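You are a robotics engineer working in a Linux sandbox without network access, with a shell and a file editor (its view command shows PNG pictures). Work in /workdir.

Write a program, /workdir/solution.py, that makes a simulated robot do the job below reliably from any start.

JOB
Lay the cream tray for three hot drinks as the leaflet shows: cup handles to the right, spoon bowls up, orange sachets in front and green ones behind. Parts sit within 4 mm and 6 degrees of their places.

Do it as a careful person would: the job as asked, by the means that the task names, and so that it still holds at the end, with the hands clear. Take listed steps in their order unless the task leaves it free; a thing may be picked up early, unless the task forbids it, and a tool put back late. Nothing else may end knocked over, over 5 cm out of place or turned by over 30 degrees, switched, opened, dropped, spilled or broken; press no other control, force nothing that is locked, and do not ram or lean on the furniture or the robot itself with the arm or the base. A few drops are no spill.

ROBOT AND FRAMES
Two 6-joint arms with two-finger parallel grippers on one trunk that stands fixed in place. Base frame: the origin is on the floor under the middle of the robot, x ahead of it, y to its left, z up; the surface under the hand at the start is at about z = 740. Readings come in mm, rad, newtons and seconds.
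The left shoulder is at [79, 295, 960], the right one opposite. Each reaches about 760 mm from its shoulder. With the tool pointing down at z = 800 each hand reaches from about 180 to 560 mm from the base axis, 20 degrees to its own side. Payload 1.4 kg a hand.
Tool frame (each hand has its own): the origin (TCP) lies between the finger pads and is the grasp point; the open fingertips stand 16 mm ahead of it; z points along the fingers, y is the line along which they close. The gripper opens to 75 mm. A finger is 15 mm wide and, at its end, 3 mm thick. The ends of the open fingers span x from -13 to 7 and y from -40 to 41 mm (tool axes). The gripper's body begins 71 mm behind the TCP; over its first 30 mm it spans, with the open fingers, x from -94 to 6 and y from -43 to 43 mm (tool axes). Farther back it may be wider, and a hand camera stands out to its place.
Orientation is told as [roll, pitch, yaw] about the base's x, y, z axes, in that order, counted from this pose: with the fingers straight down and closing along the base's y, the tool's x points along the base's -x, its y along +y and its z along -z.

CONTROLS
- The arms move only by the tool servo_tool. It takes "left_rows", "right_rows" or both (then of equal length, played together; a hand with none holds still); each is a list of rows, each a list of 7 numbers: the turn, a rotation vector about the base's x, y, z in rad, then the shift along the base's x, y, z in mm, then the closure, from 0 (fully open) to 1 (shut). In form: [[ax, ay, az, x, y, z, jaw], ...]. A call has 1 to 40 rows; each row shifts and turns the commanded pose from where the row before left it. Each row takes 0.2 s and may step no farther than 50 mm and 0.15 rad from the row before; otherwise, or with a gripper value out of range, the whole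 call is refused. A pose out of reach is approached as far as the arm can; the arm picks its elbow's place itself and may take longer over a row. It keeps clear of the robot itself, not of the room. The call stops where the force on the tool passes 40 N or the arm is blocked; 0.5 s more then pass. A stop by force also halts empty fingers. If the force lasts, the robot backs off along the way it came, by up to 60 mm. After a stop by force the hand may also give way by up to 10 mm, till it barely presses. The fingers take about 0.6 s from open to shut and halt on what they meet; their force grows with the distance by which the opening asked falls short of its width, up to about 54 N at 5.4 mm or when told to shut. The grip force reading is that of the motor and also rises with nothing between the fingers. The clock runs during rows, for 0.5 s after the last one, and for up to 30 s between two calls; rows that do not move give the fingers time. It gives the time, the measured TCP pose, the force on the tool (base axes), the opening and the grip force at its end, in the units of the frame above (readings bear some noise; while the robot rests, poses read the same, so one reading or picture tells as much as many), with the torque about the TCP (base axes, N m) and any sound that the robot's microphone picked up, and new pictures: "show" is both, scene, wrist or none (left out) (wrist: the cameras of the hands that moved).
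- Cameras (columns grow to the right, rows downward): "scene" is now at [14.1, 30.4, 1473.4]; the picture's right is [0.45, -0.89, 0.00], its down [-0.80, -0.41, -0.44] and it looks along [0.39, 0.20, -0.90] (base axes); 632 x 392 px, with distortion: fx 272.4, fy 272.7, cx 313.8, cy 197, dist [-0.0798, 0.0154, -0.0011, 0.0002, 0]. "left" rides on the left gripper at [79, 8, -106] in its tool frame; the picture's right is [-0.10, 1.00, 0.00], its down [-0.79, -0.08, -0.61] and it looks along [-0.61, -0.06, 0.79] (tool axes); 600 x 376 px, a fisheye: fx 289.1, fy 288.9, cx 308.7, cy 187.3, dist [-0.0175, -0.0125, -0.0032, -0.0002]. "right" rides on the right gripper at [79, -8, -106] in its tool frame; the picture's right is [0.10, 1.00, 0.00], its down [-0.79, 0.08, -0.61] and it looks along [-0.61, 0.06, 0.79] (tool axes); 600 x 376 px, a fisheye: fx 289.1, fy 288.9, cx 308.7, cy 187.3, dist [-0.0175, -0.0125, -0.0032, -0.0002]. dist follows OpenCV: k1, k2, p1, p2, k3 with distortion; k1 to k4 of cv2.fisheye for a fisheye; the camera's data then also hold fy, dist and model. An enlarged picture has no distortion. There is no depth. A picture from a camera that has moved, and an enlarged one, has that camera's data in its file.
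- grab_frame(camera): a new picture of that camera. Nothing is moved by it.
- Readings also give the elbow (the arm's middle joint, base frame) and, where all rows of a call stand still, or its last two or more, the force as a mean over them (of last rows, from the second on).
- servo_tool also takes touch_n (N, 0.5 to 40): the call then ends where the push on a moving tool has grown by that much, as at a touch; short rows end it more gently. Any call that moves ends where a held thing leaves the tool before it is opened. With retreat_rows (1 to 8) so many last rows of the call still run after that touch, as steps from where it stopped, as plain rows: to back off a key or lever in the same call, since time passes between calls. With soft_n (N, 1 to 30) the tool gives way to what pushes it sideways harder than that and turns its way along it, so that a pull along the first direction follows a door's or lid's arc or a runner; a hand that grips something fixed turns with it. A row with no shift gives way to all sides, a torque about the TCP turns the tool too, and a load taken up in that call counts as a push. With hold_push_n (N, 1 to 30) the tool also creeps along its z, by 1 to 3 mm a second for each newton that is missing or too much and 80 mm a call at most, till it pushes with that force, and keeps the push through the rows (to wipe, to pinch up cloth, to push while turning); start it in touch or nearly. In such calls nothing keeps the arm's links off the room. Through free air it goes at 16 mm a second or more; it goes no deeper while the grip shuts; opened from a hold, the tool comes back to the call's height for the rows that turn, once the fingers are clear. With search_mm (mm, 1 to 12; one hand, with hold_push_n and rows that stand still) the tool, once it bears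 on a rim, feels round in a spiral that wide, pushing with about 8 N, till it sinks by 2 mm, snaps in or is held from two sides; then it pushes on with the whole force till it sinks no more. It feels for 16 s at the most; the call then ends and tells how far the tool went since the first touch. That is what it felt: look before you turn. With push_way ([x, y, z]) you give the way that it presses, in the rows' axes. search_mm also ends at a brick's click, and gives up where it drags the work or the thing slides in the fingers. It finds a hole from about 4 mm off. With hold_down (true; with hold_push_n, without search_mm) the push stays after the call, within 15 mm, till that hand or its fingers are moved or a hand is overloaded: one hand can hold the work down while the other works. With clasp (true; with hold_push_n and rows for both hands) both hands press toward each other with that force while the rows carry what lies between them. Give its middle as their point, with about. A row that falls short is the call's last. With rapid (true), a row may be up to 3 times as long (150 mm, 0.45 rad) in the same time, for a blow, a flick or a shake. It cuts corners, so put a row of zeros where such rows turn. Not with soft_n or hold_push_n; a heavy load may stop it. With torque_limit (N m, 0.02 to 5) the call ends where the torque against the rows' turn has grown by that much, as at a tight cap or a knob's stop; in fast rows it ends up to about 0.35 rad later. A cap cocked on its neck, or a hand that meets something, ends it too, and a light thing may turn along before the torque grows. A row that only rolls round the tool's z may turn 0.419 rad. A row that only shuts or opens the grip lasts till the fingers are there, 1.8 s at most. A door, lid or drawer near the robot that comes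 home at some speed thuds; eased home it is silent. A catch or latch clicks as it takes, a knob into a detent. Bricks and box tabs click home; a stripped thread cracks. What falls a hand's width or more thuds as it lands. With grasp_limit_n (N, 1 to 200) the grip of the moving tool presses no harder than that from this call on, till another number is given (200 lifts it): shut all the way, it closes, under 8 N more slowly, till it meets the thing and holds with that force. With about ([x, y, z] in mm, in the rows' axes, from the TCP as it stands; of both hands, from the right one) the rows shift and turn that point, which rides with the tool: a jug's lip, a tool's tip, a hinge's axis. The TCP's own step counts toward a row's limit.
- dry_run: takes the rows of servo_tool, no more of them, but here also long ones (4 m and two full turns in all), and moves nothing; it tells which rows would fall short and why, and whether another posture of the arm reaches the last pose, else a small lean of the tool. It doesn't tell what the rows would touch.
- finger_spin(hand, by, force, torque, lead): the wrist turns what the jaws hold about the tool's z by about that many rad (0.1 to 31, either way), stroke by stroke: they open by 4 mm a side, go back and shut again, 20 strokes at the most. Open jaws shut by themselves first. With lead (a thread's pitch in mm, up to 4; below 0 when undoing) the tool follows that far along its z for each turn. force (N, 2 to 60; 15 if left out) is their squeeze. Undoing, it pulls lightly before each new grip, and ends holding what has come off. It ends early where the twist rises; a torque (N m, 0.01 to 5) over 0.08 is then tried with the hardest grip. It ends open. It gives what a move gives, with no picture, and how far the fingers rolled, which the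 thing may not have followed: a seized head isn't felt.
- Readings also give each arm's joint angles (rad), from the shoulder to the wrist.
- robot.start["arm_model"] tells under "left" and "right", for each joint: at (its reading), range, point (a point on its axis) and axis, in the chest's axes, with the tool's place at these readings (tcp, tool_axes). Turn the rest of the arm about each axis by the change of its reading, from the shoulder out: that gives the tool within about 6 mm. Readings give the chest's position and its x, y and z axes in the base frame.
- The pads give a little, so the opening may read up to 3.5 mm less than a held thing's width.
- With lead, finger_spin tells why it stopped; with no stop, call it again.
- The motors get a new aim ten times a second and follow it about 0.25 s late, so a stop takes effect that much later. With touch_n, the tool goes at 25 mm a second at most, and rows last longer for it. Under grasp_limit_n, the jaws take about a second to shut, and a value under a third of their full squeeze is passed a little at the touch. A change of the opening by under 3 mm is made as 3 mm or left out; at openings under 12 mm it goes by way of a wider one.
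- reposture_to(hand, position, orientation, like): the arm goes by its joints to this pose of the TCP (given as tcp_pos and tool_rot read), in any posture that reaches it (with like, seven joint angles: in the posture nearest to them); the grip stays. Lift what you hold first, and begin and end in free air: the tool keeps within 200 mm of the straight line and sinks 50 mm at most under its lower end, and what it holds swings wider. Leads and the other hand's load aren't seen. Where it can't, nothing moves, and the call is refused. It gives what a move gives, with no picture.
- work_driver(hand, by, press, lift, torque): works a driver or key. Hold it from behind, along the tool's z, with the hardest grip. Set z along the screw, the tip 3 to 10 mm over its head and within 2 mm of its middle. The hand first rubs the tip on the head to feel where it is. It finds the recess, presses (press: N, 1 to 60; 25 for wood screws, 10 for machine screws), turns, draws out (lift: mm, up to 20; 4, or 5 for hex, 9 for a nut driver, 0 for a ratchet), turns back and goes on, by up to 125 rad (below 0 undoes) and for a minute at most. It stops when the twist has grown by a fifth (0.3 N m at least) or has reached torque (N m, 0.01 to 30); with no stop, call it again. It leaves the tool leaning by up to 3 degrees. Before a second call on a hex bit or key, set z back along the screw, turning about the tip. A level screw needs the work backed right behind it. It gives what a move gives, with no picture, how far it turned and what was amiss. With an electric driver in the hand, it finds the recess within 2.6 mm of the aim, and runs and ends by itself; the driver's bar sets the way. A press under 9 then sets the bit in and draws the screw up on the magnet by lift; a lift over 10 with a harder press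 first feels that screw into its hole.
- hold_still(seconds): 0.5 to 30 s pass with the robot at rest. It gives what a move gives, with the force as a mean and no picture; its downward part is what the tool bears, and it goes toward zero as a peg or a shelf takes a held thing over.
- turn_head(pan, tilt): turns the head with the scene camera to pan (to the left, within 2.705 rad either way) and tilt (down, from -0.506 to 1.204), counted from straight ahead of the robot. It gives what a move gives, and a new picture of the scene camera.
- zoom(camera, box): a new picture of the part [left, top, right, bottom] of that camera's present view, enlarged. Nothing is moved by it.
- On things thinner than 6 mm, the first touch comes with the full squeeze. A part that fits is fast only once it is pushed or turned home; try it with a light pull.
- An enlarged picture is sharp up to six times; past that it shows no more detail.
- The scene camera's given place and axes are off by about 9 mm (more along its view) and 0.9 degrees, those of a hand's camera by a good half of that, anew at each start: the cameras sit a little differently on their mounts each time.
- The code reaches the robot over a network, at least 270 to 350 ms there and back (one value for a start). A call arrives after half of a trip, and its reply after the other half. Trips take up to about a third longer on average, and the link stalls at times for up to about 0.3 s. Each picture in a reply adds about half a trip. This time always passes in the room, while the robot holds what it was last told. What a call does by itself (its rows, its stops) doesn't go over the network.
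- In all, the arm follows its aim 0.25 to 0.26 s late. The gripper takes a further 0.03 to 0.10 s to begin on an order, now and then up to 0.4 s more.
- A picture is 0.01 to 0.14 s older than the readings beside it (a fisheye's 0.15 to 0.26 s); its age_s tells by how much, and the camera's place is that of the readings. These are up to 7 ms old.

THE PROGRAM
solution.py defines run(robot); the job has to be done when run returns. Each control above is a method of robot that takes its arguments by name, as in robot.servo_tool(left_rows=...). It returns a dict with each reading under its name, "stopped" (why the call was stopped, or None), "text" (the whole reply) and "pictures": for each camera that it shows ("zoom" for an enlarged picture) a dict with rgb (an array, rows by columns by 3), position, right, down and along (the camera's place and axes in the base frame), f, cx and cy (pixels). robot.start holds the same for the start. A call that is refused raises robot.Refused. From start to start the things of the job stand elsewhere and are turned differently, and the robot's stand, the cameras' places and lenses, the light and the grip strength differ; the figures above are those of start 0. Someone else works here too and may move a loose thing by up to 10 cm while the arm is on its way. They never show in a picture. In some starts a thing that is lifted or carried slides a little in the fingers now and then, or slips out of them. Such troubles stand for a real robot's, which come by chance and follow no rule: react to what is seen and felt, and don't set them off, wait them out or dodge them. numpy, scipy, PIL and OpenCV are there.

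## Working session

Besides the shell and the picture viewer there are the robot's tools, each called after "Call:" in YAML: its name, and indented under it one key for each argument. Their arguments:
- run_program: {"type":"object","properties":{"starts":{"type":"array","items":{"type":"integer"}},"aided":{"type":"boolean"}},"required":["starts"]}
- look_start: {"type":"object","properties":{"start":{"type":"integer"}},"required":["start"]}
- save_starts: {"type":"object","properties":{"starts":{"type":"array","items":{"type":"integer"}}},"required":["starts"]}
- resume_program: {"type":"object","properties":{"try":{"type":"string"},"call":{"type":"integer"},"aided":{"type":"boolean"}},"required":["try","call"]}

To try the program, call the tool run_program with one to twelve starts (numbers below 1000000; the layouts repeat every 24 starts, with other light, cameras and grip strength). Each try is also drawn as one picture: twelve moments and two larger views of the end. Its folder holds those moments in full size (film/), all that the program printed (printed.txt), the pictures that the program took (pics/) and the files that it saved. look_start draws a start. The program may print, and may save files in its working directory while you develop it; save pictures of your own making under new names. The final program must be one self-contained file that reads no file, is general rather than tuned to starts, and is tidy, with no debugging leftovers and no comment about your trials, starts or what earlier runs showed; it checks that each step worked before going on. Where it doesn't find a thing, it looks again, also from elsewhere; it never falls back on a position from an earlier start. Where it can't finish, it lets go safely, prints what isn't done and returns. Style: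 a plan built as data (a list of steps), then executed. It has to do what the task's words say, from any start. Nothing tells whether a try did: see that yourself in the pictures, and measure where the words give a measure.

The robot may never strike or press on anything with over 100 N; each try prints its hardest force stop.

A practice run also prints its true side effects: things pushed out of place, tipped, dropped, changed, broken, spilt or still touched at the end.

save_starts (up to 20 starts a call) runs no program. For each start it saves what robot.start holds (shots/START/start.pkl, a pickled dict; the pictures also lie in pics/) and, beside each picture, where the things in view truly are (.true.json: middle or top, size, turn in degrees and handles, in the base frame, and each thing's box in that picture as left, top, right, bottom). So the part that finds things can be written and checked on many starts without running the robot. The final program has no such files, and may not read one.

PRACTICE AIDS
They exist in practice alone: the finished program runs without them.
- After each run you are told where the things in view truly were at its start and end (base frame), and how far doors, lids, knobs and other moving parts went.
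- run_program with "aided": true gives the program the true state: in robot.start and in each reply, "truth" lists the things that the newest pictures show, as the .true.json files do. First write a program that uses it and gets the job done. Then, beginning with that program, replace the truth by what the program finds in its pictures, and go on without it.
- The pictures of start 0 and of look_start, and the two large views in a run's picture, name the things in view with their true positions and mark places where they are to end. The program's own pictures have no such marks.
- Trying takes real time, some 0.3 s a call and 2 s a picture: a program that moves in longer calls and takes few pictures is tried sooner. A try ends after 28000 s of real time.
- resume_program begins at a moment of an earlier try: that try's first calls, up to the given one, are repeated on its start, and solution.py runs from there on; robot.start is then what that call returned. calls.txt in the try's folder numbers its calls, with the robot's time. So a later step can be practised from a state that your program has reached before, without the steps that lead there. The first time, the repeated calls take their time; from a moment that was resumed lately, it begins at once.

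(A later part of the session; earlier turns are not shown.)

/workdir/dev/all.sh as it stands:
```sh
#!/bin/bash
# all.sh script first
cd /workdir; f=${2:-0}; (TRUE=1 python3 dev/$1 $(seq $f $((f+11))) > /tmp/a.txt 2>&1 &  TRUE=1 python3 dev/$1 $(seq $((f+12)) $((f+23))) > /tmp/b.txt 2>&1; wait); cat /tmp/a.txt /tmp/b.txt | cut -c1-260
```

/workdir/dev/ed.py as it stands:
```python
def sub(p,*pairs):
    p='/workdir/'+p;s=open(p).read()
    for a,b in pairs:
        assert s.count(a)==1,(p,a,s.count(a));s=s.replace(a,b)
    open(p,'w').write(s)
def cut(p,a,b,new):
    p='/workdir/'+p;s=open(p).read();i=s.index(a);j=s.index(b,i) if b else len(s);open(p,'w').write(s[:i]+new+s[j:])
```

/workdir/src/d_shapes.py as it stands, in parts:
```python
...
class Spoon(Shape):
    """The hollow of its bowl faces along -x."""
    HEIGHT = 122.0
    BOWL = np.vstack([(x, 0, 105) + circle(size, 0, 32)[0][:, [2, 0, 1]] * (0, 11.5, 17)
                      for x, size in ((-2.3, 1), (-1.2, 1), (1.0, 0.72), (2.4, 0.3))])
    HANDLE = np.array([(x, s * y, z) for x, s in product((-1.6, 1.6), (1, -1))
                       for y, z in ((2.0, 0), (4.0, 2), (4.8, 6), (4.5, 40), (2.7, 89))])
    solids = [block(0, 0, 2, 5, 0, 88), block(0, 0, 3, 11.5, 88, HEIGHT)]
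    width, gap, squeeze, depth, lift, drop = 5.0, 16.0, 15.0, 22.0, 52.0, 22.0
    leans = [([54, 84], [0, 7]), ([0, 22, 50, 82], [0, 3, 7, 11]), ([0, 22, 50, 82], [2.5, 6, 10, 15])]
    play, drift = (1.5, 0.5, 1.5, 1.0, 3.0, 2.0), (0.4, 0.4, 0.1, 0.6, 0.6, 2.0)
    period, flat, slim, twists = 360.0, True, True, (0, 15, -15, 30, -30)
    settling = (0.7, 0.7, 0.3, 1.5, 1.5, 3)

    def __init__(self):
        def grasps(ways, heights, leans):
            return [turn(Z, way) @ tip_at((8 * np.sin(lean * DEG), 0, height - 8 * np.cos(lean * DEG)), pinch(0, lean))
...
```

Call:
run_program:
  starts: [60,58,53,43,42,28,37,70]
  aided: true

```text
start 60: the program ran to its end; ended at 839 s after 452 calls; force stops 0; side effects: none; picture: runs/028_start60/film.png
truly, at the start (base frame, mm): cream guest tray middle [470.0, 170.0, 768.0], turned -90.0 degrees; red saucer middle [432.0, 674.0, 750.0], turned -14.0 degrees; red cup middle [416.0, -95.0, 775.0], turned 60.0 degrees; green saucer middle [708.0, 490.0, 750.0], turned -84.0 degrees; green cup middle [330.0, -225.0, 775.0], turned -36.0 degrees; blue saucer middle [364.0, 454.0, 759.0], turned 68.0 degrees; blue cup middle [317.0, -100.0, 775.0], turned 10.0 degrees; small mesh holder middle [620.0, 695.0, 776.0], turned 16.0 degrees; little spoon middle [493.0, -262.0, 814.0], turned -90.0 degrees; little spoon middle [535.0, -262.0, 814.0], turned -90.0 degrees; little spoon middle [577.0, -262.0, 814.0], turned -90.0 degrees; green sachet middle [548.0, -177.0, 794.0], turned -90.0 degrees; green sachet middle [521.0, -107.0, 794.0], turned -90.0 degrees; purple sachet middle [575.0, -107.0, 794.0], turned -90.0 degrees; purple sachet middle [521.0, -177.0, 794.0], turned -90.0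 degrees; orange sachet middle [575.0, -177.0, 794.0], turned -90.0 degrees
truly, at the end (base frame, mm): cream guest tray middle [470.0, 170.0, 768.0], turned -90.0 degrees; red saucer middle [432.0, 674.0, 750.0], turned -14.0 degrees; red cup middle [416.0, -95.0, 775.0], turned 60.0 degrees; green saucer middle [708.0, 490.0, 750.0], turned -84.0 degrees; green cup middle [330.0, -225.0, 775.0], turned -36.0 degrees; blue saucer middle [364.0, 454.0, 759.0], turned 68.0 degrees; blue cup middle [317.0, -100.0, 775.0], turned 10.0 degrees; small mesh holder middle [541.0, 319.0, 789.0], turned 28.0 degrees; little spoon middle [531.0, 301.0, 818.0], turned 148.0 degrees; little spoon middle [533.0, 337.0, 818.0], turned 8.0 degrees; little spoon middle [558.0, 318.0, 818.0], turned -88.0 degrees; green sachet middle [548.0, -177.0, 794.0], turned -90.0 degrees; green sachet middle [521.0, -107.0, 794.0], turned -90.0 degrees; purple sachet middle [575.0, -107.0, 794.0], turned -90.0 degrees; purple sachet middle [521.0, -177.0, 794.0], turned -90.0 degrees; orange sachet middle [575.0, -177.0, 794.0], turned -90.0 degrees
hhol 0.9/1.1; sspo 3.6/5.6; sspo 3.5/3.0; sspo 2.3/2.3; sspo 2.0/1.8; sspo 1.5/1.5 calls 452 clock 837.1

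start 58: the program ran to its end; ended at 846 s after 445 calls; force stops 0; side effects: none; picture: runs/028_start58/film.png
truly, at the start (base frame, mm): cream guest tray middle [470.0, 170.0, 768.0], turned -90.0 degrees; red saucer middle [428.0, 638.0, 757.0], turned 84.0 degrees; red cup middle [416.0, -95.0, 775.0], turned 60.0 degrees; green saucer middle [535.0, 460.0, 759.0], turned -90.0 degrees; green cup middle [316.0, -218.0, 775.0], turned -15.0 degrees; blue saucer middle [315.0, 455.0, 759.0], turned -90.0 degrees; blue cup middle [317.0, -100.0, 775.0], turned 10.0 degrees; small mesh holder middle [721.0, 485.0, 776.0], turned -98.0 degrees; little spoon middle [493.0, -262.0, 814.0], turned -90.0 degrees; little spoon middle [535.0, -262.0, 814.0], turned -90.0 degrees; little spoon middle [577.0, -262.0, 814.0], turned -90.0 degrees; green sachet middle [548.0, -177.0, 794.0], turned -90.0 degrees; green sachet middle [521.0, -107.0, 794.0], turned -90.0 degrees; purple sachet middle [575.0, -107.0, 794.0], turned -90.0 degrees; purple sachet middle [521.0, -177.0, 794.0], turned -90.0 degrees; orange sachet middle [575.0, -177.0, 794.0], turned -90.0 degrees
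truly, at the end (base frame, mm): cream guest tray middle [470.0, 170.0, 768.0], turned -90.0 degrees; red saucer middle [428.0, 639.0, 757.0], turned 84.0 degrees; red cup middle [416.0, -95.0, 775.0], turned 60.0 degrees; green saucer middle [535.0, 460.0, 759.0], turned -90.0 degrees; green cup middle [316.0, -218.0, 775.0], turned -15.0 degrees; blue saucer middle [315.0, 455.0, 759.0], turned -90.0 degrees; blue cup middle [317.0, -100.0, 775.0], turned 10.0 degrees; small mesh holder middle [540.0, 320.0, 789.0], turned -92.0 degrees; little spoon middle [556.0, 319.0, 818.0], turned -90.0 degrees; little spoon middle [528.0, 304.0, 818.0], turned 152.0 degrees; little spoon middle [532.0, 335.0, 818.0], turned 30.0 degrees; green sachet middle [548.0, -177.0, 794.0], turned -90.0 degrees; green sachet middle [521.0, -107.0, 794.0], turned -90.0 degrees; purple sachet middle [575.0, -107.0, 794.0], turned -90.0 degrees; purple sachet middle [521.0, -177.0, 794.0], turned -90.0 degrees; orange sachet middle [575.0, -177.0, 794.0], turned -90.0 degrees
hhol 0.5/0.9; sspo 4.5/5.1; sspo 2.8/4.0; sspo 3.3/3.5; sspo 2.0/4.0; sspo 2.2/1.9 calls 445 clock 843.2

start 53: the program ran to its end; ended at 919 s after 479 calls; force stops 0; side effects: none; picture: runs/028_start53/film.png
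truly, at the start (base frame, mm): cream guest tray middle [416.0, 235.0, 768.0], turned -91.0 degrees; red saucer middle [367.0, 676.0, 759.0], turned -120.0 degrees; red cup middle [359.0, -29.0, 775.0], turned 59.0 degrees; green saucer middle [584.0, 574.0, 755.0], turned -20.0 degrees; green cup middle [258.0, -151.0, 775.0], turned -16.0 degrees; blue saucer middle [265.0, 522.0, 759.0], turned -91.0 degrees; blue cup middle [260.0, -33.0, 775.0], turned 9.0 degrees; small mesh holder middle [528.0, 743.0, 776.0], turned 164.0 degrees; little spoon middle [435.0, -197.0, 814.0], turned -91.0 degrees; little spoon middle [477.0, -198.0, 814.0], turned -91.0 degrees; little spoon middle [519.0, -198.0, 814.0], turned -91.0 degrees; green sachet middle [490.0, -113.0, 794.0], turned -91.0 degrees; green sachet middle [464.0, -42.0, 794.0], turned -91.0 degrees; purple sachet middle [518.0, -43.0, 794.0], turned -91.0 degrees; purple sachet middle [463.0, -112.0, 794.0], turned -91.0 degrees; orange sachet middle [517.0, -113.0, 794.0], turned -91.0 degrees
truly, at the end (base frame, mm): cream guest tray middle [416.0, 235.0, 768.0], turned -91.0 degrees; red saucer middle [367.0, 676.0, 759.0], turned -120.0 degrees; red cup middle [359.0, -29.0, 775.0], turned 59.0 degrees; green saucer middle [584.0, 574.0, 755.0], turned -20.0 degrees; green cup middle [258.0, -151.0, 775.0], turned -16.0 degrees; blue saucer middle [265.0, 522.0, 759.0], turned -91.0 degrees; blue cup middle [260.0, -33.0, 775.0], turned 9.0 degrees; small mesh holder middle [491.0, 383.0, 789.0], turned 153.0 degrees; little spoon middle [511.0, 384.0, 818.0], turned -87.0 degrees; little spoon middle [482.0, 401.0, 818.0], turned 32.0 degrees; little spoon middle [484.0, 366.0, 818.0], turned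 173.0 degrees; green sachet middle [490.0, -113.0, 794.0], turned -91.0 degrees; green sachet middle [464.0, -42.0, 794.0], turned -91.0 degrees; purple sachet middle [518.0, -43.0, 794.0], turned -91.0 degrees; purple sachet middle [463.0, -112.0, 794.0], turned -91.0 degrees; orange sachet middle [517.0, -113.0, 794.0], turned -91.0 degrees
hhol 0.8/2.2; sspo 1.1/1.0; sspo 2.6/4.5; sspo 3.5/2.8; sspo 1.0/1.8; <the spoon is not where it should be>; <the spoon is not where it should be>; <the spoon is not where it should be>; <the spoon is not where it should be>; sspo 1.0/0.9 calls 479 clock 916.0

start 43: the program ran to its end; ended at 1091 s after 615 calls; force stops 0; side effects: none; picture: runs/028_start43/film.png
truly, at the start (base frame, mm): cream guest tray middle [468.0, 241.0, 768.0], turned -89.0 degrees; red saucer middle [480.0, 780.0, 750.0], turned -91.0 degrees; red cup middle [417.0, -25.0, 775.0], turned 61.0 degrees; green saucer middle [502.0, 512.0, 759.0], turned 92.0 degrees; green cup middle [319.0, -149.0, 775.0], turned -14.0 degrees; blue saucer middle [311.0, 524.0, 759.0], turned -89.0 degrees; blue cup middle [318.0, -31.0, 775.0], turned 11.0 degrees; small mesh holder middle [700.0, 599.0, 776.0], turned -65.0 degrees; little spoon middle [496.0, -191.0, 814.0], turned -89.0 degrees; little spoon middle [538.0, -191.0, 814.0], turned -89.0 degrees; green sachet middle [550.0, -106.0, 794.0], turned -89.0 degrees; green sachet middle [522.0, -36.0, 794.0], turned -89.0 degrees; purple sachet middle [576.0, -35.0, 794.0], turned -89.0 degrees; purple sachet middle [523.0, -106.0, 794.0], turned -89.0 degrees; orange sachet middle [577.0, -105.0, 794.0], turned -89.0 degrees; orange sachet middle [549.0, -36.0, 794.0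], turned -89.0 degrees
truly, at the end (base frame, mm): cream guest tray middle [468.0, 241.0, 768.0], turned -89.0 degrees; red saucer middle [480.0, 780.0, 750.0], turned -91.0 degrees; red cup middle [417.0, -25.0, 775.0], turned 61.0 degrees; green saucer middle [502.0, 512.0, 759.0], turned 92.0 degrees; green cup middle [319.0, -149.0, 775.0], turned -14.0 degrees; blue saucer middle [311.0, 524.0, 759.0], turned -89.0 degrees; blue cup middle [318.0, -31.0, 775.0], turned 11.0 degrees; small mesh holder middle [539.0, 389.0, 789.0], turned -93.0 degrees; little spoon middle [555.0, 388.0, 818.0], turned -89.0 degrees; little spoon middle [527.0, 373.0, 818.0], turned 150.0 degrees; little spoon middle [529.0, 407.0, 818.0], turned 27.0 degrees; green sachet middle [550.0, -106.0, 794.0], turned -89.0 degrees; green sachet middle [522.0, -36.0, 794.0], turned -89.0 degrees; purple sachet middle [576.0, -35.0, 794.0], turned -89.0 degrees; purple sachet middle [523.0, -106.0, 794.0], turned -89.0 degrees; orange sachet middle [577.0, -105.0, 794.0], turned -89.0 degrees
hhol 1.5/0.9; sspo 1.0/1.7; sspo 3.5/3.3; sspo 4.0/4.3; sspo 3.5/4.9; sspo 2.0/1.8; sspo 2.1/2.3; sspo 0.6/1.8; sspo 3.4/3.4 calls 615 clock 1089.5

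start 42: the program ran to its end; ended at 1012 s after 570 calls; force stops 0; side effects: none; picture: runs/028_start42/film.png
truly, at the start (base frame, mm): cream guest tray middle [420.0, 120.0, 768.0], turned -90.0 degrees; red saucer middle [383.0, 589.0, 757.0], turned 153.0 degrees; red cup middle [366.0, -145.0, 775.0], turned 60.0 degrees; green saucer middle [485.0, 410.0, 759.0], turned -90.0 degrees; green cup middle [266.0, -268.0, 775.0], turned -15.0 degrees; blue saucer middle [287.0, 421.0, 759.0], turned 110.0 degrees; blue cup middle [267.0, -150.0, 775.0], turned 10.0 degrees; small mesh holder middle [534.0, 628.0, 776.0], turned -21.0 degrees; little spoon middle [443.0, -312.0, 814.0], turned -90.0 degrees; little spoon middle [485.0, -312.0, 814.0], turned -90.0 degrees; little spoon middle [527.0, -312.0, 814.0], turned -90.0 degrees; green sachet middle [498.0, -227.0, 794.0], turned -90.0 degrees; green sachet middle [471.0, -157.0, 794.0], turned -90.0 degrees; purple sachet middle [525.0, -157.0, 794.0], turned -90.0 degrees; purple sachet middle [471.0, -227.0, 794.0], turned -90.0 degrees; orange sachet middle [525.0, -227.0, 794.0], turned -90.0 degrees
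truly, at the end (base frame, mm): cream guest tray middle [420.0, 120.0, 768.0], turned -90.0 degrees; red saucer middle [383.0, 590.0, 757.0], turned 153.0 degrees; red cup middle [366.0, -145.0, 775.0], turned 60.0 degrees; green saucer middle [485.0, 410.0, 759.0], turned -90.0 degrees; green cup middle [266.0, -268.0, 775.0], turned -15.0 degrees; blue saucer middle [287.0, 421.0, 759.0], turned 110.0 degrees; blue cup middle [267.0, -150.0, 775.0], turned 10.0 degrees; small mesh holder middle [494.0, 269.0, 789.0], turned -89.0 degrees; little spoon middle [514.0, 270.0, 818.0], turned -90.0 degrees; little spoon middle [484.0, 252.0, 818.0], turned 152.0 degrees; little spoon middle [484.0, 289.0, 818.0], turned -2.0 degrees; green sachet middle [498.0, -227.0, 794.0], turned -90.0 degrees; green sachet middle [471.0, -157.0, 794.0], turned -90.0 degrees; purple sachet middle [525.0, -157.0, 794.0], turned -90.0 degrees; purple sachet middle [471.0, -227.0, 794.0], turned -90.0 degrees; orange sachet middle [525.0, -227.0, 794.0], turned -90.0 degrees
<the holder is not where it should be>; <MOVED holder >; <FOUND holder True>; hhol 0.9/0.6; sspo 0.3/0.3; <the holder is not where it should be>; sspo 3.4/2.0; sspo 1.6/1.3; sspo 0.2/1.1; <no free way for the right arm>; <no free way for the right arm>; <no free way for the right arm>; <no free way for the right arm>; sspo 0.7/1.0; sspo 0.8/1.7 calls 570 clock 1010.2

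start 28: the program ran to its end; ended at 142 s after 66 calls; force stops 0; side effects: none; picture: runs/028_start28/film.png
truly, at the start (base frame, mm): cream guest tray middle [470.0, 170.0, 768.0], turned -90.0 degrees; red saucer middle [479.0, 497.0, 759.0], turned 33.0 degrees; red cup middle [416.0, -95.0, 775.0], turned 60.0 degrees; green saucer middle [650.0, 670.0, 750.0], turned -131.0 degrees; green cup middle [341.0, -207.0, 775.0], turned 0.0 degrees; blue saucer middle [300.0, 469.0, 759.0], turned -69.0 degrees; blue cup middle [317.0, -100.0, 775.0], turned 10.0 degrees; small mesh holder middle [712.0, 491.0, 776.0], turned -28.0 degrees; little spoon middle [494.0, -262.0, 814.0], turned -90.0 degrees; little spoon middle [536.0, -262.0, 814.0], turned -90.0 degrees; little spoon middle [578.0, -262.0, 814.0], turned -90.0 degrees; green sachet middle [548.0, -177.0, 794.0], turned -90.0 degrees; green sachet middle [521.0, -107.0, 794.0], turned -90.0 degrees; purple sachet middle [575.0, -107.0, 794.0], turned -90.0 degrees; purple sachet middle [521.0, -177.0, 794.0], turned -90.0 degrees; orange sachet middle [575.0, -177.0, 794.0], turned -90.0 degrees
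truly, at the end (base frame, mm): cream guest tray middle [470.0, 170.0, 768.0], turned -90.0 degrees; red saucer middle [479.0, 497.0, 759.0], turned 33.0 degrees; red cup middle [416.0, -95.0, 775.0], turned 60.0 degrees; green saucer middle [650.0, 670.0, 750.0], turned -131.0 degrees; green cup middle [341.0, -207.0, 775.0], turned 0.0 degrees; blue saucer middle [300.0, 469.0, 759.0], turned -69.0 degrees; blue cup middle [317.0, -100.0, 775.0], turned 10.0 degrees; small mesh holder middle [797.0, 470.0, 776.0], turned -27.0 degrees; little spoon middle [494.0, -262.0, 814.0], turned -90.0 degrees; little spoon middle [536.0, -262.0, 814.0], turned -90.0 degrees; little spoon middle [578.0, -262.0, 814.0], turned -90.0 degrees; green sachet middle [548.0, -177.0, 794.0], turned -90.0 degrees; green sachet middle [521.0, -107.0, 794.0], turned -90.0 degrees; purple sachet middle [575.0, -107.0, 794.0], turned -90.0 degrees; purple sachet middle [521.0, -177.0, 794.0], turned -90.0 degrees; orange sachet middle [575.0, -177.0, 794.0], turned -90.0 degrees
Not done: holder on the tray
Not done: spoon on the holder
Not done: spoon on the holder
Not done: spoon on the holder
<the holder is not where it should be>; <MOVED holder >; <FOUND holder True>; <there is no way to bring the holder to its place>; <there is no way to bring the holder to its place> calls 66 clock 134.2

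start 37: the program ran to its end; ended at 1291 s after 709 calls; force stops 0; side effects: none; picture: runs/028_start37/film.png
truly, at the start (base frame, mm): cream guest tray middle [470.0, 120.0, 768.0], turned -90.0 degrees; red saucer middle [410.0, 515.0, 759.0], turned -90.0 degrees; red cup middle [416.0, -145.0, 775.0], turned 60.0 degrees; green saucer middle [715.0, 418.0, 750.0], turned 171.0 degrees; green cup middle [316.0, -268.0, 775.0], turned -15.0 degrees; blue saucer middle [315.0, 405.0, 759.0], turned -90.0 degrees; blue cup middle [317.0, -150.0, 775.0], turned 10.0 degrees; small mesh holder middle [533.0, 592.0, 783.0], turned 5.0 degrees; little spoon middle [493.0, -312.0, 814.0], turned -90.0 degrees; little spoon middle [535.0, -312.0, 814.0], turned -90.0 degrees; little spoon middle [577.0, -312.0, 814.0], turned -90.0 degrees; green sachet middle [548.0, -227.0, 794.0], turned -90.0 degrees; green sachet middle [521.0, -157.0, 794.0], turned -90.0 degrees; purple sachet middle [575.0, -157.0, 794.0], turned -90.0 degrees; purple sachet middle [521.0, -227.0, 794.0], turned -90.0 degrees; orange sachet middle [575.0, -227.0, 794.0], turned -90.0 degrees
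truly, at the end (base frame, mm): cream guest tray middle [470.0, 120.0, 768.0], turned -90.0 degrees; red saucer middle [410.0, 515.0, 759.0], turned -90.0 degrees; red cup middle [416.0, -145.0, 775.0], turned 60.0 degrees; green saucer middle [715.0, 418.0, 750.0], turned 171.0 degrees; green cup middle [316.0, -268.0, 775.0], turned -15.0 degrees; blue saucer middle [315.0, 405.0, 759.0], turned -90.0 degrees; blue cup middle [317.0, -150.0, 775.0], turned 10.0 degrees; small mesh holder middle [542.0, 268.0, 789.0], turned -92.0 degrees; little spoon middle [564.0, 267.0, 818.0], turned -105.0 degrees; little spoon middle [533.0, 250.0, 818.0], turned 148.0 degrees; little spoon middle [533.0, 286.0, 818.0], turned 28.0 degrees; green sachet middle [548.0, -227.0, 794.0], turned -90.0 degrees; green sachet middle [521.0, -157.0, 794.0], turned -90.0 degrees; purple sachet middle [575.0, -157.0, 794.0], turned -90.0 degrees; purple sachet middle [521.0, -227.0, 794.0], turned -90.0 degrees; orange sachet middle [575.0, -227.0, 794.0], turned -90.0 degrees
hhol 0.2/0.6; sspo 2.6/2.1; sspo 3.9/4.5; sspo 4.2/4.0; sspo 1.5/1.3; sspo 1.3/1.5; sspo 0.7/2.8; sspo 3.1/6.9; sspo 3.5/4.4; sspo 2.5/2.3; sspo 1.8/1.7 calls 709 clock 1289.1

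start 70: the program ran to its end; ended at 859 s after 450 calls; force stops 0; side effects: none; picture: runs/028_start70/film.png
truly, at the start (base frame, mm): cream guest tray middle [470.0, 133.0, 768.0], turned -90.0 degrees; red saucer middle [380.0, 605.0, 757.0], turned -128.0 degrees; red cup middle [415.0, -132.0, 775.0], turned 60.0 degrees; green saucer middle [536.0, 423.0, 759.0], turned -90.0 degrees; green cup middle [315.0, -255.0, 775.0], turned -15.0 degrees; blue saucer middle [374.0, 422.0, 759.0], turned -122.0 degrees; blue cup middle [316.0, -136.0, 775.0], turned 10.0 degrees; small mesh holder middle [625.0, 537.0, 783.0], turned 69.0 degrees; little spoon middle [492.0, -299.0, 814.0], turned -90.0 degrees; little spoon middle [534.0, -299.0, 814.0], turned -90.0 degrees; little spoon middle [576.0, -299.0, 814.0], turned -90.0 degrees; green sachet middle [547.0, -214.0, 794.0], turned -90.0 degrees; green sachet middle [520.0, -144.0, 794.0], turned -90.0 degrees; purple sachet middle [574.0, -144.0, 794.0], turned -90.0 degrees; purple sachet middle [520.0, -214.0, 794.0], turned -90.0 degrees; orange sachet middle [574.0, -214.0, 794.0], turned -90.0 degrees
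truly, at the end (base frame, mm): cream guest tray middle [470.0, 133.0, 768.0], turned -90.0 degrees; red saucer middle [380.0, 605.0, 757.0], turned -128.0 degrees; red cup middle [415.0, -132.0, 775.0], turned 60.0 degrees; green saucer middle [536.0, 423.0, 759.0], turned -90.0 degrees; green cup middle [315.0, -255.0, 775.0], turned -15.0 degrees; blue saucer middle [374.0, 422.0, 759.0], turned -122.0 degrees; blue cup middle [316.0, -136.0, 775.0], turned 10.0 degrees; small mesh holder middle [543.0, 281.0, 789.0], turned 26.0 degrees; little spoon middle [533.0, 265.0, 818.0], turned 145.0 degrees; little spoon middle [561.0, 280.0, 818.0], turned -89.0 degrees; little spoon middle [536.0, 296.0, 818.0], turned 29.0 degrees; green sachet middle [547.0, -214.0, 794.0], turned -90.0 degrees; green sachet middle [520.0, -144.0, 794.0], turned -90.0 degrees; purple sachet middle [574.0, -144.0, 794.0], turned -90.0 degrees; purple sachet middle [520.0, -214.0, 794.0], turned -90.0 degrees; orange sachet middle [574.0, -214.0, 794.0], turned -90.0 degrees
<the holder slipped from the left hand>; <FOUND holder True>; <the left hand did not get the holder>; <MOVED holder >; <FOUND holder True>; hhol 0.9/1.0; sspo 3.1/2.9; sspo 2.7/2.9; sspo 0.5/1.8; sspo 2.8/2.4 calls 450 clock 856.7
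```

```bash
cd /workdir; grep -E "^(=====|route|placed|measure|TROUBLE|MOVED|FOUND|  at rim|  put)" runs/028_start60/log.txt | cut -c1-170; echo; grep -E "^(=====|route|placed|measure|TROUBLE|MOVED|FOUND)" runs/028_start42/log.txt | cut -c1-170 | grep -v "measure.*holder" | tail -42
```

```text
===== holder 1 call 53 clock 118.0 cpu 25
route holder 4.8 left True False
  put cost 2.17 [2.2]
  at rim [-0.4 -0.2 -0.8 -0.1  0.5 -0.4]
placed holder 0.9/1.1 mine 72.1 149.5 40.6 1.1 0.0 TRUE 73.0 150.0 40.0 122.0 0.0
measure L019 holder 0.79/197 [0.9 0.1 0.0 -0.2 0.0 0.3] mine 73.0 149.7 40.6 1.4 0.0 TRUE 73.0 150.0 40.0 122.0 0.0
===== spoon 1 call 99 clock 195.5 cpu 28
route spoon 17.2 right True True
  put cost 5.0 [inf 6.7 5.0]
  at rim [ 0.4 -0.4  0.2 -0.3  0.1  0.5]
placed spoon 3.6/5.6 mine 88.8 150.2 68.3 -7.2 3.4 TRUE 89.0 150.0 69.0 -10.0 5.0
measure L033 holder 0.78/183 [-0.0 -0.6 0.0 -0.1 -0.1 2.5] mine 73.2 149.2 40.5 0.5 0.0 TRUE 73.0 149.0 40.0 121.0 0.0
measure L033 spoon 0.71/28 [-0.1 0.1 -0.0 -0.8 -0.4 -0.5] mine 88.2 151.2 68.3 -5.2 4.1 TRUE 89.0 150.0 69.0 -10.0 5.0
===== spoon 2 call 184 clock 348.3 cpu 38
route spoon 2.3 left True False
  put cost 2.04 [inf 2.0 inf]
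  at rim [-0.6 -0.1  0.6 -0.3 -0.0 -0.0]
placed spoon 3.5/3.0 mine 88.8 149.5 68.6 1.4 3.0 TRUE 90.0 150.0 69.0 6.0 4.0
measure L042 holder 0.75/182 [-0.1 -0.1 0.0 -0.1 -0.1 -0.3] mine 73.1 149.4 40.7 1.0 0.0 TRUE 73.0 150.0 40.0 121.0 0.0
measure L042 spoon 0.97/29 [0.0 0.0 0.0 0.0 0.1 0.1] mine 88.8 149.4 68.6 1.3 3.0 TRUE 90.0 150.0 69.0 6.0 4.0
===== spoon 1 call 239 clock 443.7 cpu 42
route spoon 12.7 right True True
  put cost 3.57 [3.6 inf inf]
  at rim [-0.2  0.2 -0.6 -1.1 -0.2  0.3]
placed spoon 2.3/2.3 mine 64.6 134.4 68.8 -116.4 1.9 TRUE 63.0 134.0 69.0 244.0 3.0
measure L056 holder 0.75/148 [-0.5 0.0 0.0 -0.2 -0.1 -2.5] mine 72.1 149.2 40.8 0.3 0.0 TRUE 72.0 149.0 40.0 120.0 0.0
measure L056 spoon 0.93/30 [0.1 0.0 0.0 0.2 0.7 0.7] mine 64.2 134.8 68.8 -118.2 2.2 TRUE 63.0 134.0 69.0 244.0 3.0
measure L056 spoon 1.00/15 [0.0 0.0 0.0 -0.2 -0.2 -0.7] mine 88.0 148.6 68.8 3.8 3.0 TRUE 89.0 149.0 69.0 5.0 5.0
===== spoon 1 call 317 clock 595.3 cpu 55
route spoon 14.3 right True True
  put cost 3.38 [3.4 inf inf]
  at rim [-0.2 -0.0  0.5  1.6  0.9 -0.7]
placed spoon 2.0/1.8 mine 63.7 163.9 68.7 121.2 1.7 TRUE 63.0 165.0 69.0 101.0 3.0
measure L070 holder 0.77/141 [-0.3 -0.3 0.0 -0.0 -0.0 0.5] mine 71.8 148.9 40.8 1.5 0.0 TRUE 72.0 149.0 40.0 121.0 0.0
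measure L070 spoon 0.97/30 [0.0 0.0 0.0 -0.2 0.3 0.5] mine 63.6 134.2 68.9 -114.8 2.2 TRUE 63.0 134.0 69.0 245.0 3.0
measure L070 spoon 0.74/27 [-0.0 -0.0 -0.0 0.5 -0.0 0.9] mine 63.3 163.1 68.7 122.6 2.1 TRUE 63.0 165.0 69.0 101.0 3.0
measure L070 spoon 1.00/15 [0.0 -0.0 0.0 0.1 0.1 -0.4] mine 87.4 149.2 68.8 3.8 3.2 TRUE 89.0 149.0 69.0 6.0 4.0
===== spoon 2 call 397 clock 742.5 cpu 67
route spoon 20.1 left True False
  put cost 0.24 [0.2 inf inf]
  at rim [-0.2  0.1  1.1 -0.5 -0.8 -0.7]
placed spoon 1.5/1.5 mine 62.3 131.0 68.7 -121.6 1.3 TRUE 61.0 131.0 69.0 238.0 2.0
measure L079 holder 0.76/131 [-0.4 -0.2 0.0 -0.1 0.2 -1.6] mine 70.9 148.6 40.7 -1.8 0.0 TRUE 71.0 149.0 40.0 118.0 0.0
measure L079 spoon 0.97/30 [0.0 0.0 0.0 -0.1 0.5 -0.4] mine 62.2 131.3 68.8 -123.6 1.7 TRUE 61.0 131.0 69.0 238.0 2.0
measure L079 spoon 0.66/29 [0.1 -0.0 0.0 0.3 0.8 0.4] mine 64.3 164.4 68.7 120.5 2.4 TRUE 63.0 167.0 69.0 98.0 3.0
measure L079 spoon 0.94/18 [0.0 0.0 0.0 -0.2 -0.1 -0.9] mine 86.6 147.8 68.7 2.6 3.5 TRUE 88.0 148.0 69.0 2.0 5.0

TROUBLE Trouble('the holder is not where it should be') call 55 carry_out:2310 pick:1988 approach:1961 watch:1950
MOVED holder 0.0
FOUND holder True [482.5 685.1 742.4] 0.0 [532.2 620.7 743.0]
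===== holder 2 call 67 clock 138.5 cpu 23
route holder 1.5 left True False
placed holder 0.9/0.6 mine 73.2 148.5 40.6 0.6 0.0 TRUE 73.0 148.0 40.0 1.0 0.0
===== spoon 1 call 117 clock 220.9 cpu 26
route spoon 11.4 right True True
placed spoon 0.3/0.3 mine 92.5 147.5 68.5 -1.0 0.0 TRUE 92.0 148.0 69.0 0.0 0.0
measure L035 spoon 0.90/29 [0.0 -0.0 -0.0 0.0 -0.1 -1.3] mine 92.4 147.6 68.5 -1.4 0.1 TRUE 92.0 148.0 69.0 0.0 0.0
===== spoon 1 call 199 clock 367.7 cpu 37
route spoon 11.9 right True True
TROUBLE Trouble('the holder is not where it should be') call 249 carry_out:2312 put:2063 watch:2038 watch:1950
placed spoon 3.4/2.0 mine 62.0 133.9 68.6 -116.5 0.8 TRUE 65.0 130.0 69.0 254.0 2.0
measure L050 spoon 1.00/20 [0.0 0.0 0.0 -0.1 0.0 -0.1] mine 92.5 147.7 68.4 -4.1 0.2 TRUE 92.0 148.0 69.0 -1.0 0.0
measure L050 spoon 0.62/29 [0.0 -0.0 0.0 0.6 0.3 0.4] mine 62.5 133.4 68.6 -116.4 0.1 TRUE 65.0 130.0 69.0 254.0 2.0
===== spoon 2 call 294 clock 542.8 cpu 53
route spoon 0.0 left True False
placed spoon 1.6/1.3 mine 92.6 147.2 68.7 1.8 1.3 TRUE 92.0 147.0 69.0 4.0 1.0
measure L059 spoon 1.00/19 [-0.0 0.0 -0.0 -0.2 -0.1 0.1] mine 92.6 146.7 68.7 0.3 1.3 TRUE 92.0 147.0 69.0 4.0 1.0
measure L059 spoon 0.86/28 [0.1 -0.1 0.0 0.2 0.2 0.7] mine 65.2 131.2 68.7 -109.6 2.9 TRUE 65.0 131.0 69.0 254.0 2.0
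===== spoon 2 call 348 clock 632.9 cpu 59
route spoon 2.2 left True False
placed spoon 0.2/1.1 mine 64.9 131.8 68.7 -117.4 0.3 TRUE 64.0 131.0 69.0 242.0 0.0
measure L068 spoon 1.00/24 [0.3 0.0 0.0 -0.0 2.3 -0.5] mine 94.6 148.8 68.7 2.1 1.2 TRUE 97.0 149.0 69.0 4.0 4.0
measure L068 spoon 1.00/29 [-0.0 0.0 -0.0 -0.2 -0.1 0.0] mine 64.9 131.9 68.8 -117.1 0.1 TRUE 64.0 131.0 69.0 242.0 0.0
===== spoon 1 call 401 clock 720.8 cpu 65
route spoon 13.2 right True True
TROUBLE Trouble('no free way for the right arm') call 449 carry_out:2311 hand_over:2017 park:1901 travel:1896 way:1867
TROUBLE again Trouble('no free way for the right arm') call 460 attempt:2327 park:1901 travel:1896 way:1867
TROUBLE again Trouble('no free way for the right arm') call 468 attempt:2327 park:1901 travel:1896 way:1867
TROUBLE again Trouble('no free way for the right arm') call 472 attempt:2327 park:1901 travel:1896 way:1867
placed spoon 0.7/1.0 mine 63.9 164.7 68.9 120.9 0.6 TRUE 63.0 169.0 69.0 88.0 5.0
measure L082 spoon 1.00/24 [0.0 0.0 0.0 -0.1 0.2 -0.3] mine 96.6 148.8 68.8 2.9 3.1 TRUE 96.0 149.0 69.0 5.0 4.0
measure L082 spoon 0.93/29 [0.0 0.0 0.0 -0.0 0.2 1.0] mine 64.2 131.7 69.0 -117.6 0.1 TRUE 64.0 131.0 69.0 243.0 0.0
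measure L082 spoon 0.56/27 [0.0 0.0 0.0 -0.3 0.2 -0.1] mine 63.7 165.0 68.9 120.7 1.0 TRUE 63.0 169.0 69.0 88.0 5.0
===== spoon 3 call 515 clock 917.3 cpu 77
route spoon 1.4 left True False
placed spoon 0.8/1.7 mine 93.9 149.4 68.8 -1.9 0.5 TRUE 94.0 150.0 69.0 0.0 0.0
measure L091 spoon 1.00/21 [0.0 -0.0 0.0 0.1 -0.0 -1.3] mine 93.7 149.6 68.8 -1.5 0.5 TRUE 94.0 150.0 69.0 0.0 0.0
measure L091 spoon 0.97/29 [0.0 0.0 0.0 -0.1 0.2 0.5] mine 64.9 132.4 68.9 -118.0 0.2 TRUE 64.0 132.0 69.0 242.0 0.0
measure L091 spoon 0.57/23 [-0.0 -0.0 -0.0 0.3 -0.2 -0.3] mine 64.2 166.5 68.9 120.4 1.2 TRUE 64.0 169.0 69.0 88.0 5.0
```

```bash
cd /workdir; ls runs/028_start60 | grep -v look; for r in runs/024_*; do echo "$r"; grep -E "^(placed spoon|placed holder|TROUBLE|MOVED)" $r/log.txt | cut -c1-110; done | head -120
```

```text
calls.txt
end.pkl
film
film.png
forces.npy
log.txt
pics
printed.txt
solution.py
survey.pkl
runs/024_start25
placed holder 0.5/0.0 mine 72.2 148.2 40.6 -0.0 0.0 TRUE 71.0 148.0 40.0 120.0 0.0
TROUBLE final Trouble('there is no way to bring the spoon to its place') call 717 run:2317 work:2310 carry_out
runs/024_start28
placed holder 1.0/0.4 mine 71.4 148.5 40.6 -0.4 0.0 TRUE 70.0 148.0 40.0 -1.0 0.0
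placed spoon 1.0/2.9 mine 89.9 148.8 67.7 -151.8 2.6 TRUE 89.0 149.0 69.0 210.0 2.0
placed spoon 3.7/2.2 mine 95.8 146.3 68.8 -1.5 1.7 TRUE 95.0 146.0 69.0 -1.0 2.0
TROUBLE final Trouble('there is no way to bring the spoon to its place') call 861 run:2317 work:2310 carry_out
runs/024_start37
placed holder 0.3/0.4 mine 72.0 148.6 40.6 0.4 0.0 TRUE 71.0 148.0 40.0 1.0 0.0
TROUBLE final Trouble('there is no way to bring the spoon to its place') call 738 run:2317 work:2310 carry_out
runs/024_start42
placed holder 1.2/1.4 mine 71.7 147.6 40.6 -1.4 0.0 TRUE 71.0 147.0 40.0 -1.0 0.0
placed spoon 0.6/0.8 mine 90.9 145.7 68.6 -4.4 0.7 TRUE 91.0 146.0 69.0 -3.0 0.0
placed spoon 1.1/1.0 mine 59.8 131.8 68.3 -123.6 0.7 TRUE 59.0 131.0 69.0 237.0 0.0
placed spoon 1.6/2.4 mine 60.7 164.5 68.7 24.9 2.0 TRUE 60.0 164.0 69.0 25.0 2.0
placed spoon 0.7/0.5 mine 62.7 166.0 68.9 115.3 0.4 TRUE 62.0 166.0 69.0 116.0 0.0
runs/024_start43
TROUBLE final Trouble('there is no way to bring the green sachet to its place') call 223 run:2317 work:2310 ca
runs/024_start50
placed holder 0.5/0.5 mine 72.5 148.3 40.6 0.5 0.0 TRUE 72.0 148.0 40.0 241.0 0.0
placed spoon 0.6/0.5 mine 91.3 148.2 68.3 120.5 0.4 TRUE 91.0 149.0 69.0 121.0 2.0
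placed spoon 0.7/1.6 mine 92.1 149.1 68.8 1.3 0.8 TRUE 93.0 150.0 69.0 1.0 0.0
placed spoon 1.4/1.5 mine 65.6 133.1 68.4 -115.8 0.9 TRUE 65.0 132.0 69.0 244.0 1.0
placed spoon 1.0/1.0 mine 64.3 165.2 68.2 62.7 0.9 TRUE 64.0 165.0 69.0 63.0 1.0
placed spoon 0.7/1.9 mine 63.0 165.3 68.7 121.1 1.9 TRUE 63.0 166.0 69.0 121.0 1.0
placed spoon 0.1/1.6 mine 92.8 149.7 68.7 0.1 0.3 TRUE 92.0 150.0 69.0 1.0 0.0
runs/024_start53
placed holder 0.6/0.9 mine 71.9 149.1 40.6 0.9 0.0 TRUE 71.4 150.3 40.0 242.0 0.0
placed spoon 1.6/0.8 mine 92.7 151.1 68.4 62.7 0.2 TRUE 91.4 151.6 69.0 61.0 0.0
placed spoon 0.8/0.8 mine 92.2 150.0 68.8 2.2 0.6 TRUE 91.4 150.6 69.0 2.0 0.0
placed spoon 1.3/2.7 mine 66.4 133.6 68.4 -118.1 1.3 TRUE 65.7 133.2 69.0 243.0 2.0
placed spoon 1.5/1.8 mine 93.9 149.7 68.5 4.2 1.7 TRUE 93.4 149.7 69.0 6.0 1.0
TROUBLE Trouble('the holder cannot be put down with this grip') call 765 carry_out:2258 put:1999
TROUBLE again Trouble('the holder cannot be put down with this grip') call 774 attempt:2273 put:1999
TROUBLE again Trouble('the holder cannot be put down with this grip') call 777 attempt:2273 put:1999
TROUBLE again Trouble('the holder cannot be put down with this grip') call 780 attempt:2273 put:1999
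TROUBLE again Trouble('the holder cannot be put down with this grip') call 783 attempt:2273 put:1999
placed holder 4.2/0.0 mine -61.5 128.2 44.8 -0.1 0.0 TRUE -62.3 128.9 43.0 240.0 3.0
placed holder 0.9/0.3 mine 73.1 149.1 40.6 -120.3 0.0 TRUE 72.4 149.3 40.0 120.0 0.0
placed spoon 3.9/4.0 mine 92.5 144.9 68.5 179.7 4.0 TRUE 94.4 149.7 69.0 179.0 4.0
TROUBLE Trouble('the tray is not where it should be') call 995 carry_out:2256 pick:1961 approach:1941 watch:19
placed spoon 3.9/2.6 mine 90.9 145.7 67.7 1.6 7.5 TRUE 85.3 155.5 65.0 -25.0 24.0
TROUBLE Trouble('the holder is not where it should be') call 1118 carry_out:2256 pick:1961 approach:1934 watch
TROUBLE Trouble('the holder is not where it should be') call 1130 carry_out:2256 pick:1961 approach:1934 watch
TROUBLE Trouble('the holder is not where it should be') call 1142 carry_out:2256 pick:1961 approach:1934 watch
TROUBLE Trouble('the holder is not where it should be') call 1154 carry_out:2256 pick:1961 approach:1934 watch
TROUBLE Trouble('the holder is not where it should be') call 1166 carry_out:2256 pick:1961 approach:1934 watch
TROUBLE Trouble('the holder is not where it should be') call 1178 carry_out:2256 pick:1961 approach:1934 watch
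TROUBLE Trouble('the spoon slipped from the left hand') call 1235 carry_out:2258 put:2035 descend:2029 settle:
TROUBLE final Trouble('there is no way to bring the spoon to its place') call 1247 run:2317 work:2310 carry_ou
runs/024_start56
placed holder 0.3/0.5 mine 72.5 149.0 40.6 -0.5 0.0 TRUE 72.0 149.0 40.0 120.0 0.0
placed spoon 2.2/1.4 mine 91.3 147.8 68.1 60.8 1.4 TRUE 91.0 148.0 69.0 60.0 2.0
placed spoon 0.6/0.9 mine 92.5 150.0 68.7 0.4 0.9 TRUE 92.0 150.0 69.0 0.0 0.0
placed spoon 2.2/2.7 mine 65.7 134.8 68.3 -116.9 2.3 TRUE 65.0 134.0 69.0 242.0 3.0
placed spoon 0.9/0.8 mine 64.3 166.2 68.3 62.8 0.2 TRUE 62.0 166.0 69.0 62.0 0.0
placed spoon 2.4/1.6 mine 65.8 163.8 68.8 119.3 1.5 TRUE 64.0 164.0 69.0 119.0 2.0
runs/024_start58
TROUBLE Trouble('the left arm stopped: stopped in row 5 (left hand): the force on the tool passed its limit at
MOVED green sachet 0.38
MOVED purple sachet 0.21
MOVED orange sachet 0.24
MOVED purple sachet 0.0
MOVED orange sachet 0.18
TROUBLE Trouble('the left arm stopped: row 11 (row 11: joint 4, 6 at its end (1 is at the shoulder); short by 
TROUBLE again Trouble('the purple sachet cannot be put down with this grip') call 538 attempt:2273 put:1999
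TROUBLE again Trouble('the purple sachet cannot be put down with this grip') call 541 attempt:2273 put:1999
TROUBLE again Trouble('the purple sachet cannot be put down with this grip') call 544 attempt:2273 put:1999
TROUBLE again Trouble('the purple sachet cannot be put down with this grip') call 547 attempt:2273 put:1999
TROUBLE again Trouble('the purple sachet cannot be put down with this grip') call 550 attempt:2273 put:1999
TROUBLE again Trouble('the purple sachet cannot be put down with this grip') call 553 attempt:2273 put:1999
TROUBLE again Trouble('the purple sachet cannot be put down with this grip') call 556 attempt:2273 put:1999
TROUBLE again Trouble('the purple sachet cannot be put down with this grip') call 559 attempt:2273 put:1999
TROUBLE again Trouble('the purple sachet cannot be put down with this grip') call 562 attempt:2273 put:1999
TROUBLE again Trouble('the purple sachet cannot be put down with this grip') call 565 attempt:2273 put:1999
TROUBLE final Trouble('the purple sachet cannot be put down') call 568 run:2317 work:2310 carry_out:2265 recov
runs/024_start60
placed holder 0.3/0.1 mine 72.4 148.9 40.6 0.1 0.0 TRUE 73.0 149.0 40.0 112.0 0.0
placed spoon 0.8/1.2 mine 91.2 148.1 68.6 119.2 1.1 TRUE 90.0 149.0 69.0 120.0 0.0
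placed spoon 1.8/2.1 mine 94.5 148.1 68.8 -6.8 0.8 TRUE 94.0 148.0 69.0 -6.0 0.0
placed holder 0.8/0.8 mine 73.0 148.8 40.6 -0.8 0.0 TRUE 73.0 148.0 40.0 119.0 0.0
placed spoon 1.9/3.8 mine 90.0 148.6 68.8 -0.1 3.7 TRUE 90.0 148.0 69.0 0.0 4.0
placed spoon 0.6/0.9 mine 61.2 133.4 68.8 -124.0 0.8 TRUE 60.0 132.0 69.0 237.0 0.0
placed spoon 1.5/2.1 mine 62.7 165.7 68.5 86.7 1.9 TRUE 62.0 166.0 69.0 86.0 2.0
placed spoon 0.7/0.6 mine 65.9 164.9 69.1 113.6 0.5 TRUE 66.0 165.0 69.0 114.0 0.0
TROUBLE final Trouble('there is no way to bring the holder to its place') call 1250 run:2317 work:2310 carry_o
runs/024_start65
placed holder 0.5/0.1 mine 72.7 148.5 40.6 0.1 0.0 TRUE 72.0 148.0 40.0 240.0 0.0
placed spoon 2.2/2.5 mine 93.6 148.2 68.5 91.7 2.1 TRUE 93.0 149.0 69.0 91.0 2.0
placed spoon 2.4/4.2 mine 88.9 146.8 68.7 -2.6 3.5 TRUE 89.0 148.0 69.0 -1.0 4.0
placed spoon 1.5/1.5 mine 62.7 132.9 68.6 31.2 1.5 TRUE 62.0 133.0 69.0 30.0 2.0
placed spoon 0.7/0.8 mine 63.0 131.1 68.7 -0.2 0.7 TRUE 63.0 131.0 69.0 0.0 0.0
placed spoon 2.1/2.3 mine 64.6 133.7 69.0 -119.0 2.2 TRUE 64.0 133.0 69.0 240.0 3.0
placed spoon 1.1/2.0 mine 93.0 149.5 69.0 0.6 1.9 TRUE 93.0 150.0 69.0 1.0 2.0
placed spoon 1.1/1.2 mine 62.0 164.4 68.6 92.8 0.6 TRUE 61.0 165.0 69.0 92.0 0.0
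placed spoon 0.7/0.9 mine 62.9 163.9 69.2 122.2 0.5 TRUE 62.0 165.0 69.0 122.0 0.0
runs/024_start70
placed holder 0.6/0.3 mine 71.8 148.3 40.6 -0.3 0.0 TRUE 72.0 148.0 40.0 118.0 0.0
placed spoon 2.6/4.0 mine 92.6 147.6 69.3 -3.0 1.5 TRUE 92.0 147.0 69.0 -2.0 0.0
placed spoon 1.6/1.4 mine 62.8 130.8 68.3 -120.6 1.4 TRUE 61.0 130.0 69.0 241.0 2.0
placed spoon 0.2/2.3 mine 90.9 147.3 69.1 -0.7 1.2 TRUE 92.0 147.0 69.0 -2.0 0.0
placed spoon 1.8/2.3 mine 64.6 165.4 68.6 88.2 2.2 TRUE 65.0 166.0 69.0 89.0 3.0
placed spoon 0.3/1.2 mine 64.2 165.6 68.8 115.7 0.5 TRUE 64.0 166.0 69.0 116.0 0.0
TROUBLE final Trouble('there is no way to bring the holder to its place') call 1069 run:2317 work:2310 carry_o
```

```bash
cd /workdir/dev; cat > e.py <<'EOF'
from ed import *
sub('src/d_shapes.py', ("5.0, 16.0, 15.0, 22.0, 52.0, 22.0", "5.0, 16.0, 15.0, 22.0, 52.0, 0.0"))
EOF
python3 e.py; cd ..; W=holder,spoon dev/all.sh smoke.py 24; cat dev/t4.py dev/t2.py | head -60
```

```text
24 0 [420 270] 256 [0.58 1.39] hhol21l sspo18l> rel sspo20l>
25 1 [466 186] 248 [0.76 1.46] sspo23rH rel sspo31r>H sspo22rH
26 2 [420 220] 232 [0.73 1.45] sspo23l> sspo24rH
27 3 [420 220] 249 [0.77 1.48] sspo24r>H
28 4 [470 170] 250 [0.8  1.45] sspo29r>H rel sspo22rH
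29 5 [416 235] 233 [0.72 1.45] sspo21l>
30 6 [420 170] 289 [0.93 1.46] sspo24r>H sspo27r>H sspo22rH
31 7 [416 301] 236 [0.83 1.43] sspo18l> rel sspo18l> sspo14l
32 8 [412 152] 288 [1.05 1.49] sspo25r>H sspo31r>H sspo24rH
33 9 [420 220] 271 [0.84 1.46] sspo19l> sspo25r>H
34 10 [470 170] 289 [0.72 1.46] sspo28r>H rel sspo39r>H sspo13l sspo22rH
35 11 [420 170] 249 [0.97 1.48] rel sspo26r>H sspo23rH
36 12 [470 170] 209 [0.69 1.43] sspo26rH rel sspo22rH
37 13 [470 120] 290 [0.88 1.47] sspo28r>H rel sspo32r>H sspo24rH
38 14 [470 141] 250 [0.71 1.4 ] sspo31r>H rel sspo22rH
39 15 [420 270] 255 [0.78 1.38] sspo18l> rel sspo22l> sspo22rH
40 16 [418 208] 273 [0.82 1.46] sspo19l> sspo25r>H
41 17 [420 270] 255 [0.69 1.46] sspo19l> sspo20l> sspo22rH
42 18 [420 120] 250 [0.74 1.43] rel sspo29r>H sspo23rH
43 19 [468 241] 249 [0.7  1.48] hhol10l sspo31r>H
44 20 [420 170] 291 [1.02 1.49] sspo25r>H sspo26r>H sspo22rH
45 21 [420 270] 252 [0.72 1.46] sspo17l> sspo20l>
46 22 [470 133] 247 [0.78 1.46] sspo28r>H sspo21rH
47 23 [470 220] 248 [0.75 1.47] sspo30r>H sspo20rH
exec(open('/workdir/dev/t2.py').read().split("if __na"+"me__")[0])
class Refused(Exception): pass
def job(s,W=None):
    W=W or world(s);W.robot.Refused=Refused;J=Job(W.robot,make_plan());J.world,J.arms,J.hands=W,W.arms,Hands(W);return J
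exec(open('/workdir/dev/lib.py').read())
def world(s):
    F=FakeScene(s);W=World(F,[Arm(F,'left'),Arm(F,'right')]);things,cam=pickle.load(open(f'/workdir/dev/cache/w{s}.pkl','rb'))
    W.scene=View(F.L['scene'],cam);SH={type(x).__name__:x for x in (TRAY,BOX,FULL_BOX,STAND,LEAFLET,SACHET,SPOON,HOLDER,JAR,LID,SAUCER,CUP)}
    for n,sh,c,T in things: t=Thing(n,SH[sh],c);t.put(T,(.8,.8,.5,.5,.5,1));W.things.append(t)
    W.tray=W.things[0];W.balance(W.scene);tr=F.truth[0];W.TT=W.tray.pose@inverse(upright(*tr['centre'][:2],749,tr['yaw']+90))
    if os.environ.get('TRUE'):
        M=inverse(W.TT)
        for t in W.things: t.pose=M@t.pose
    for t in W.things:
        if t.shape.flat: t.put(t.pose,(.8,.8,.2,.5,.5,1),get(W,'box' if t.shape is SACHET else 'stand'))
    return W
def load(path,s=0):
    D=pickle.load(open(glob.glob(f'/workdir/runs/{path}')[0],'rb'));F=FakeScene(s);W=World(F,[Arm(F,'left'),Arm(F,'right')]);W.scene=View(F.L['scene'],D['scene'])
    SH={type(x).__name__:x for x in (TRAY,BOX,FULL_BOX,STAND,LEAFLET,SACHET,SPOON,HOLDER,JAR,LID,SAUCER,CUP)}
    W.things=[Thing(n,SH[sh],c,T,C) for n,sh,c,T,C in D['things']];W.tray=W.things[0]
    for t,k in sorted(zip(W.things,D.get('supports',[])),key=lambda e:e[1] or 0):
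        if k is not None: T=t.pose;t.support=W.things[k];t.pose=T
    W.whites={None:D['whites'][None]}
    for a,(e,C,q) in zip(W.arms,D['arms']): a.errors,a.covariance,a.q=e,C,q;a.reading=a.chain.tool(q);a.update()
    return W
def get(W,n): return [t for t in W.things if n in t.name][0]
def true_pose(W,n,sh):
    x=[x for x in W.robot.truth if n in x['name']][0];return W.TT@upright(*x['centre'],x['yaw']+(90 if sh is HOLDER else 0))@shift(*-sh.middle-(12*X if sh is CUP else 0))
if __name__=='__main__':
    ims=[]
    W=world(4);t=get(W,'box');v=W.close_up(t);ims.append(draw(W,v,[t],1.4,crop=(t.middle,250)));ims.append(draw(W,v,[x for x in W.things if 'sachet' in x.name],1.4,crop=(t.middle,250)))
    t=get(W,'stand');v=W.close_up(t);ims.append(draw(W,v,[t]+[x for x in W.things if 'spoon' in x.name],1.5,crop=(t.middle+[0,0,30],250)))
    W=world(11);t=get(W,'red saucer');t.pose=true_pose(W,'red saucer',SAUCER);v=W.close_up(t);ims.append(draw(W,v,[t],1.7,crop=(t.middle,250)))
    t=get(W,'holder');t.pose=true_pose(W,'holder',HOLDER);v=W.close_up(t);ims.append(draw(W,v,[t],2,crop=(t.middle,250)))
    W=world(17);t=get(W,'holder');v=W.close_up(t);ims.append(draw(W,v,[t],2,crop=(t.middle,250)))
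    grid(ims,3)
```

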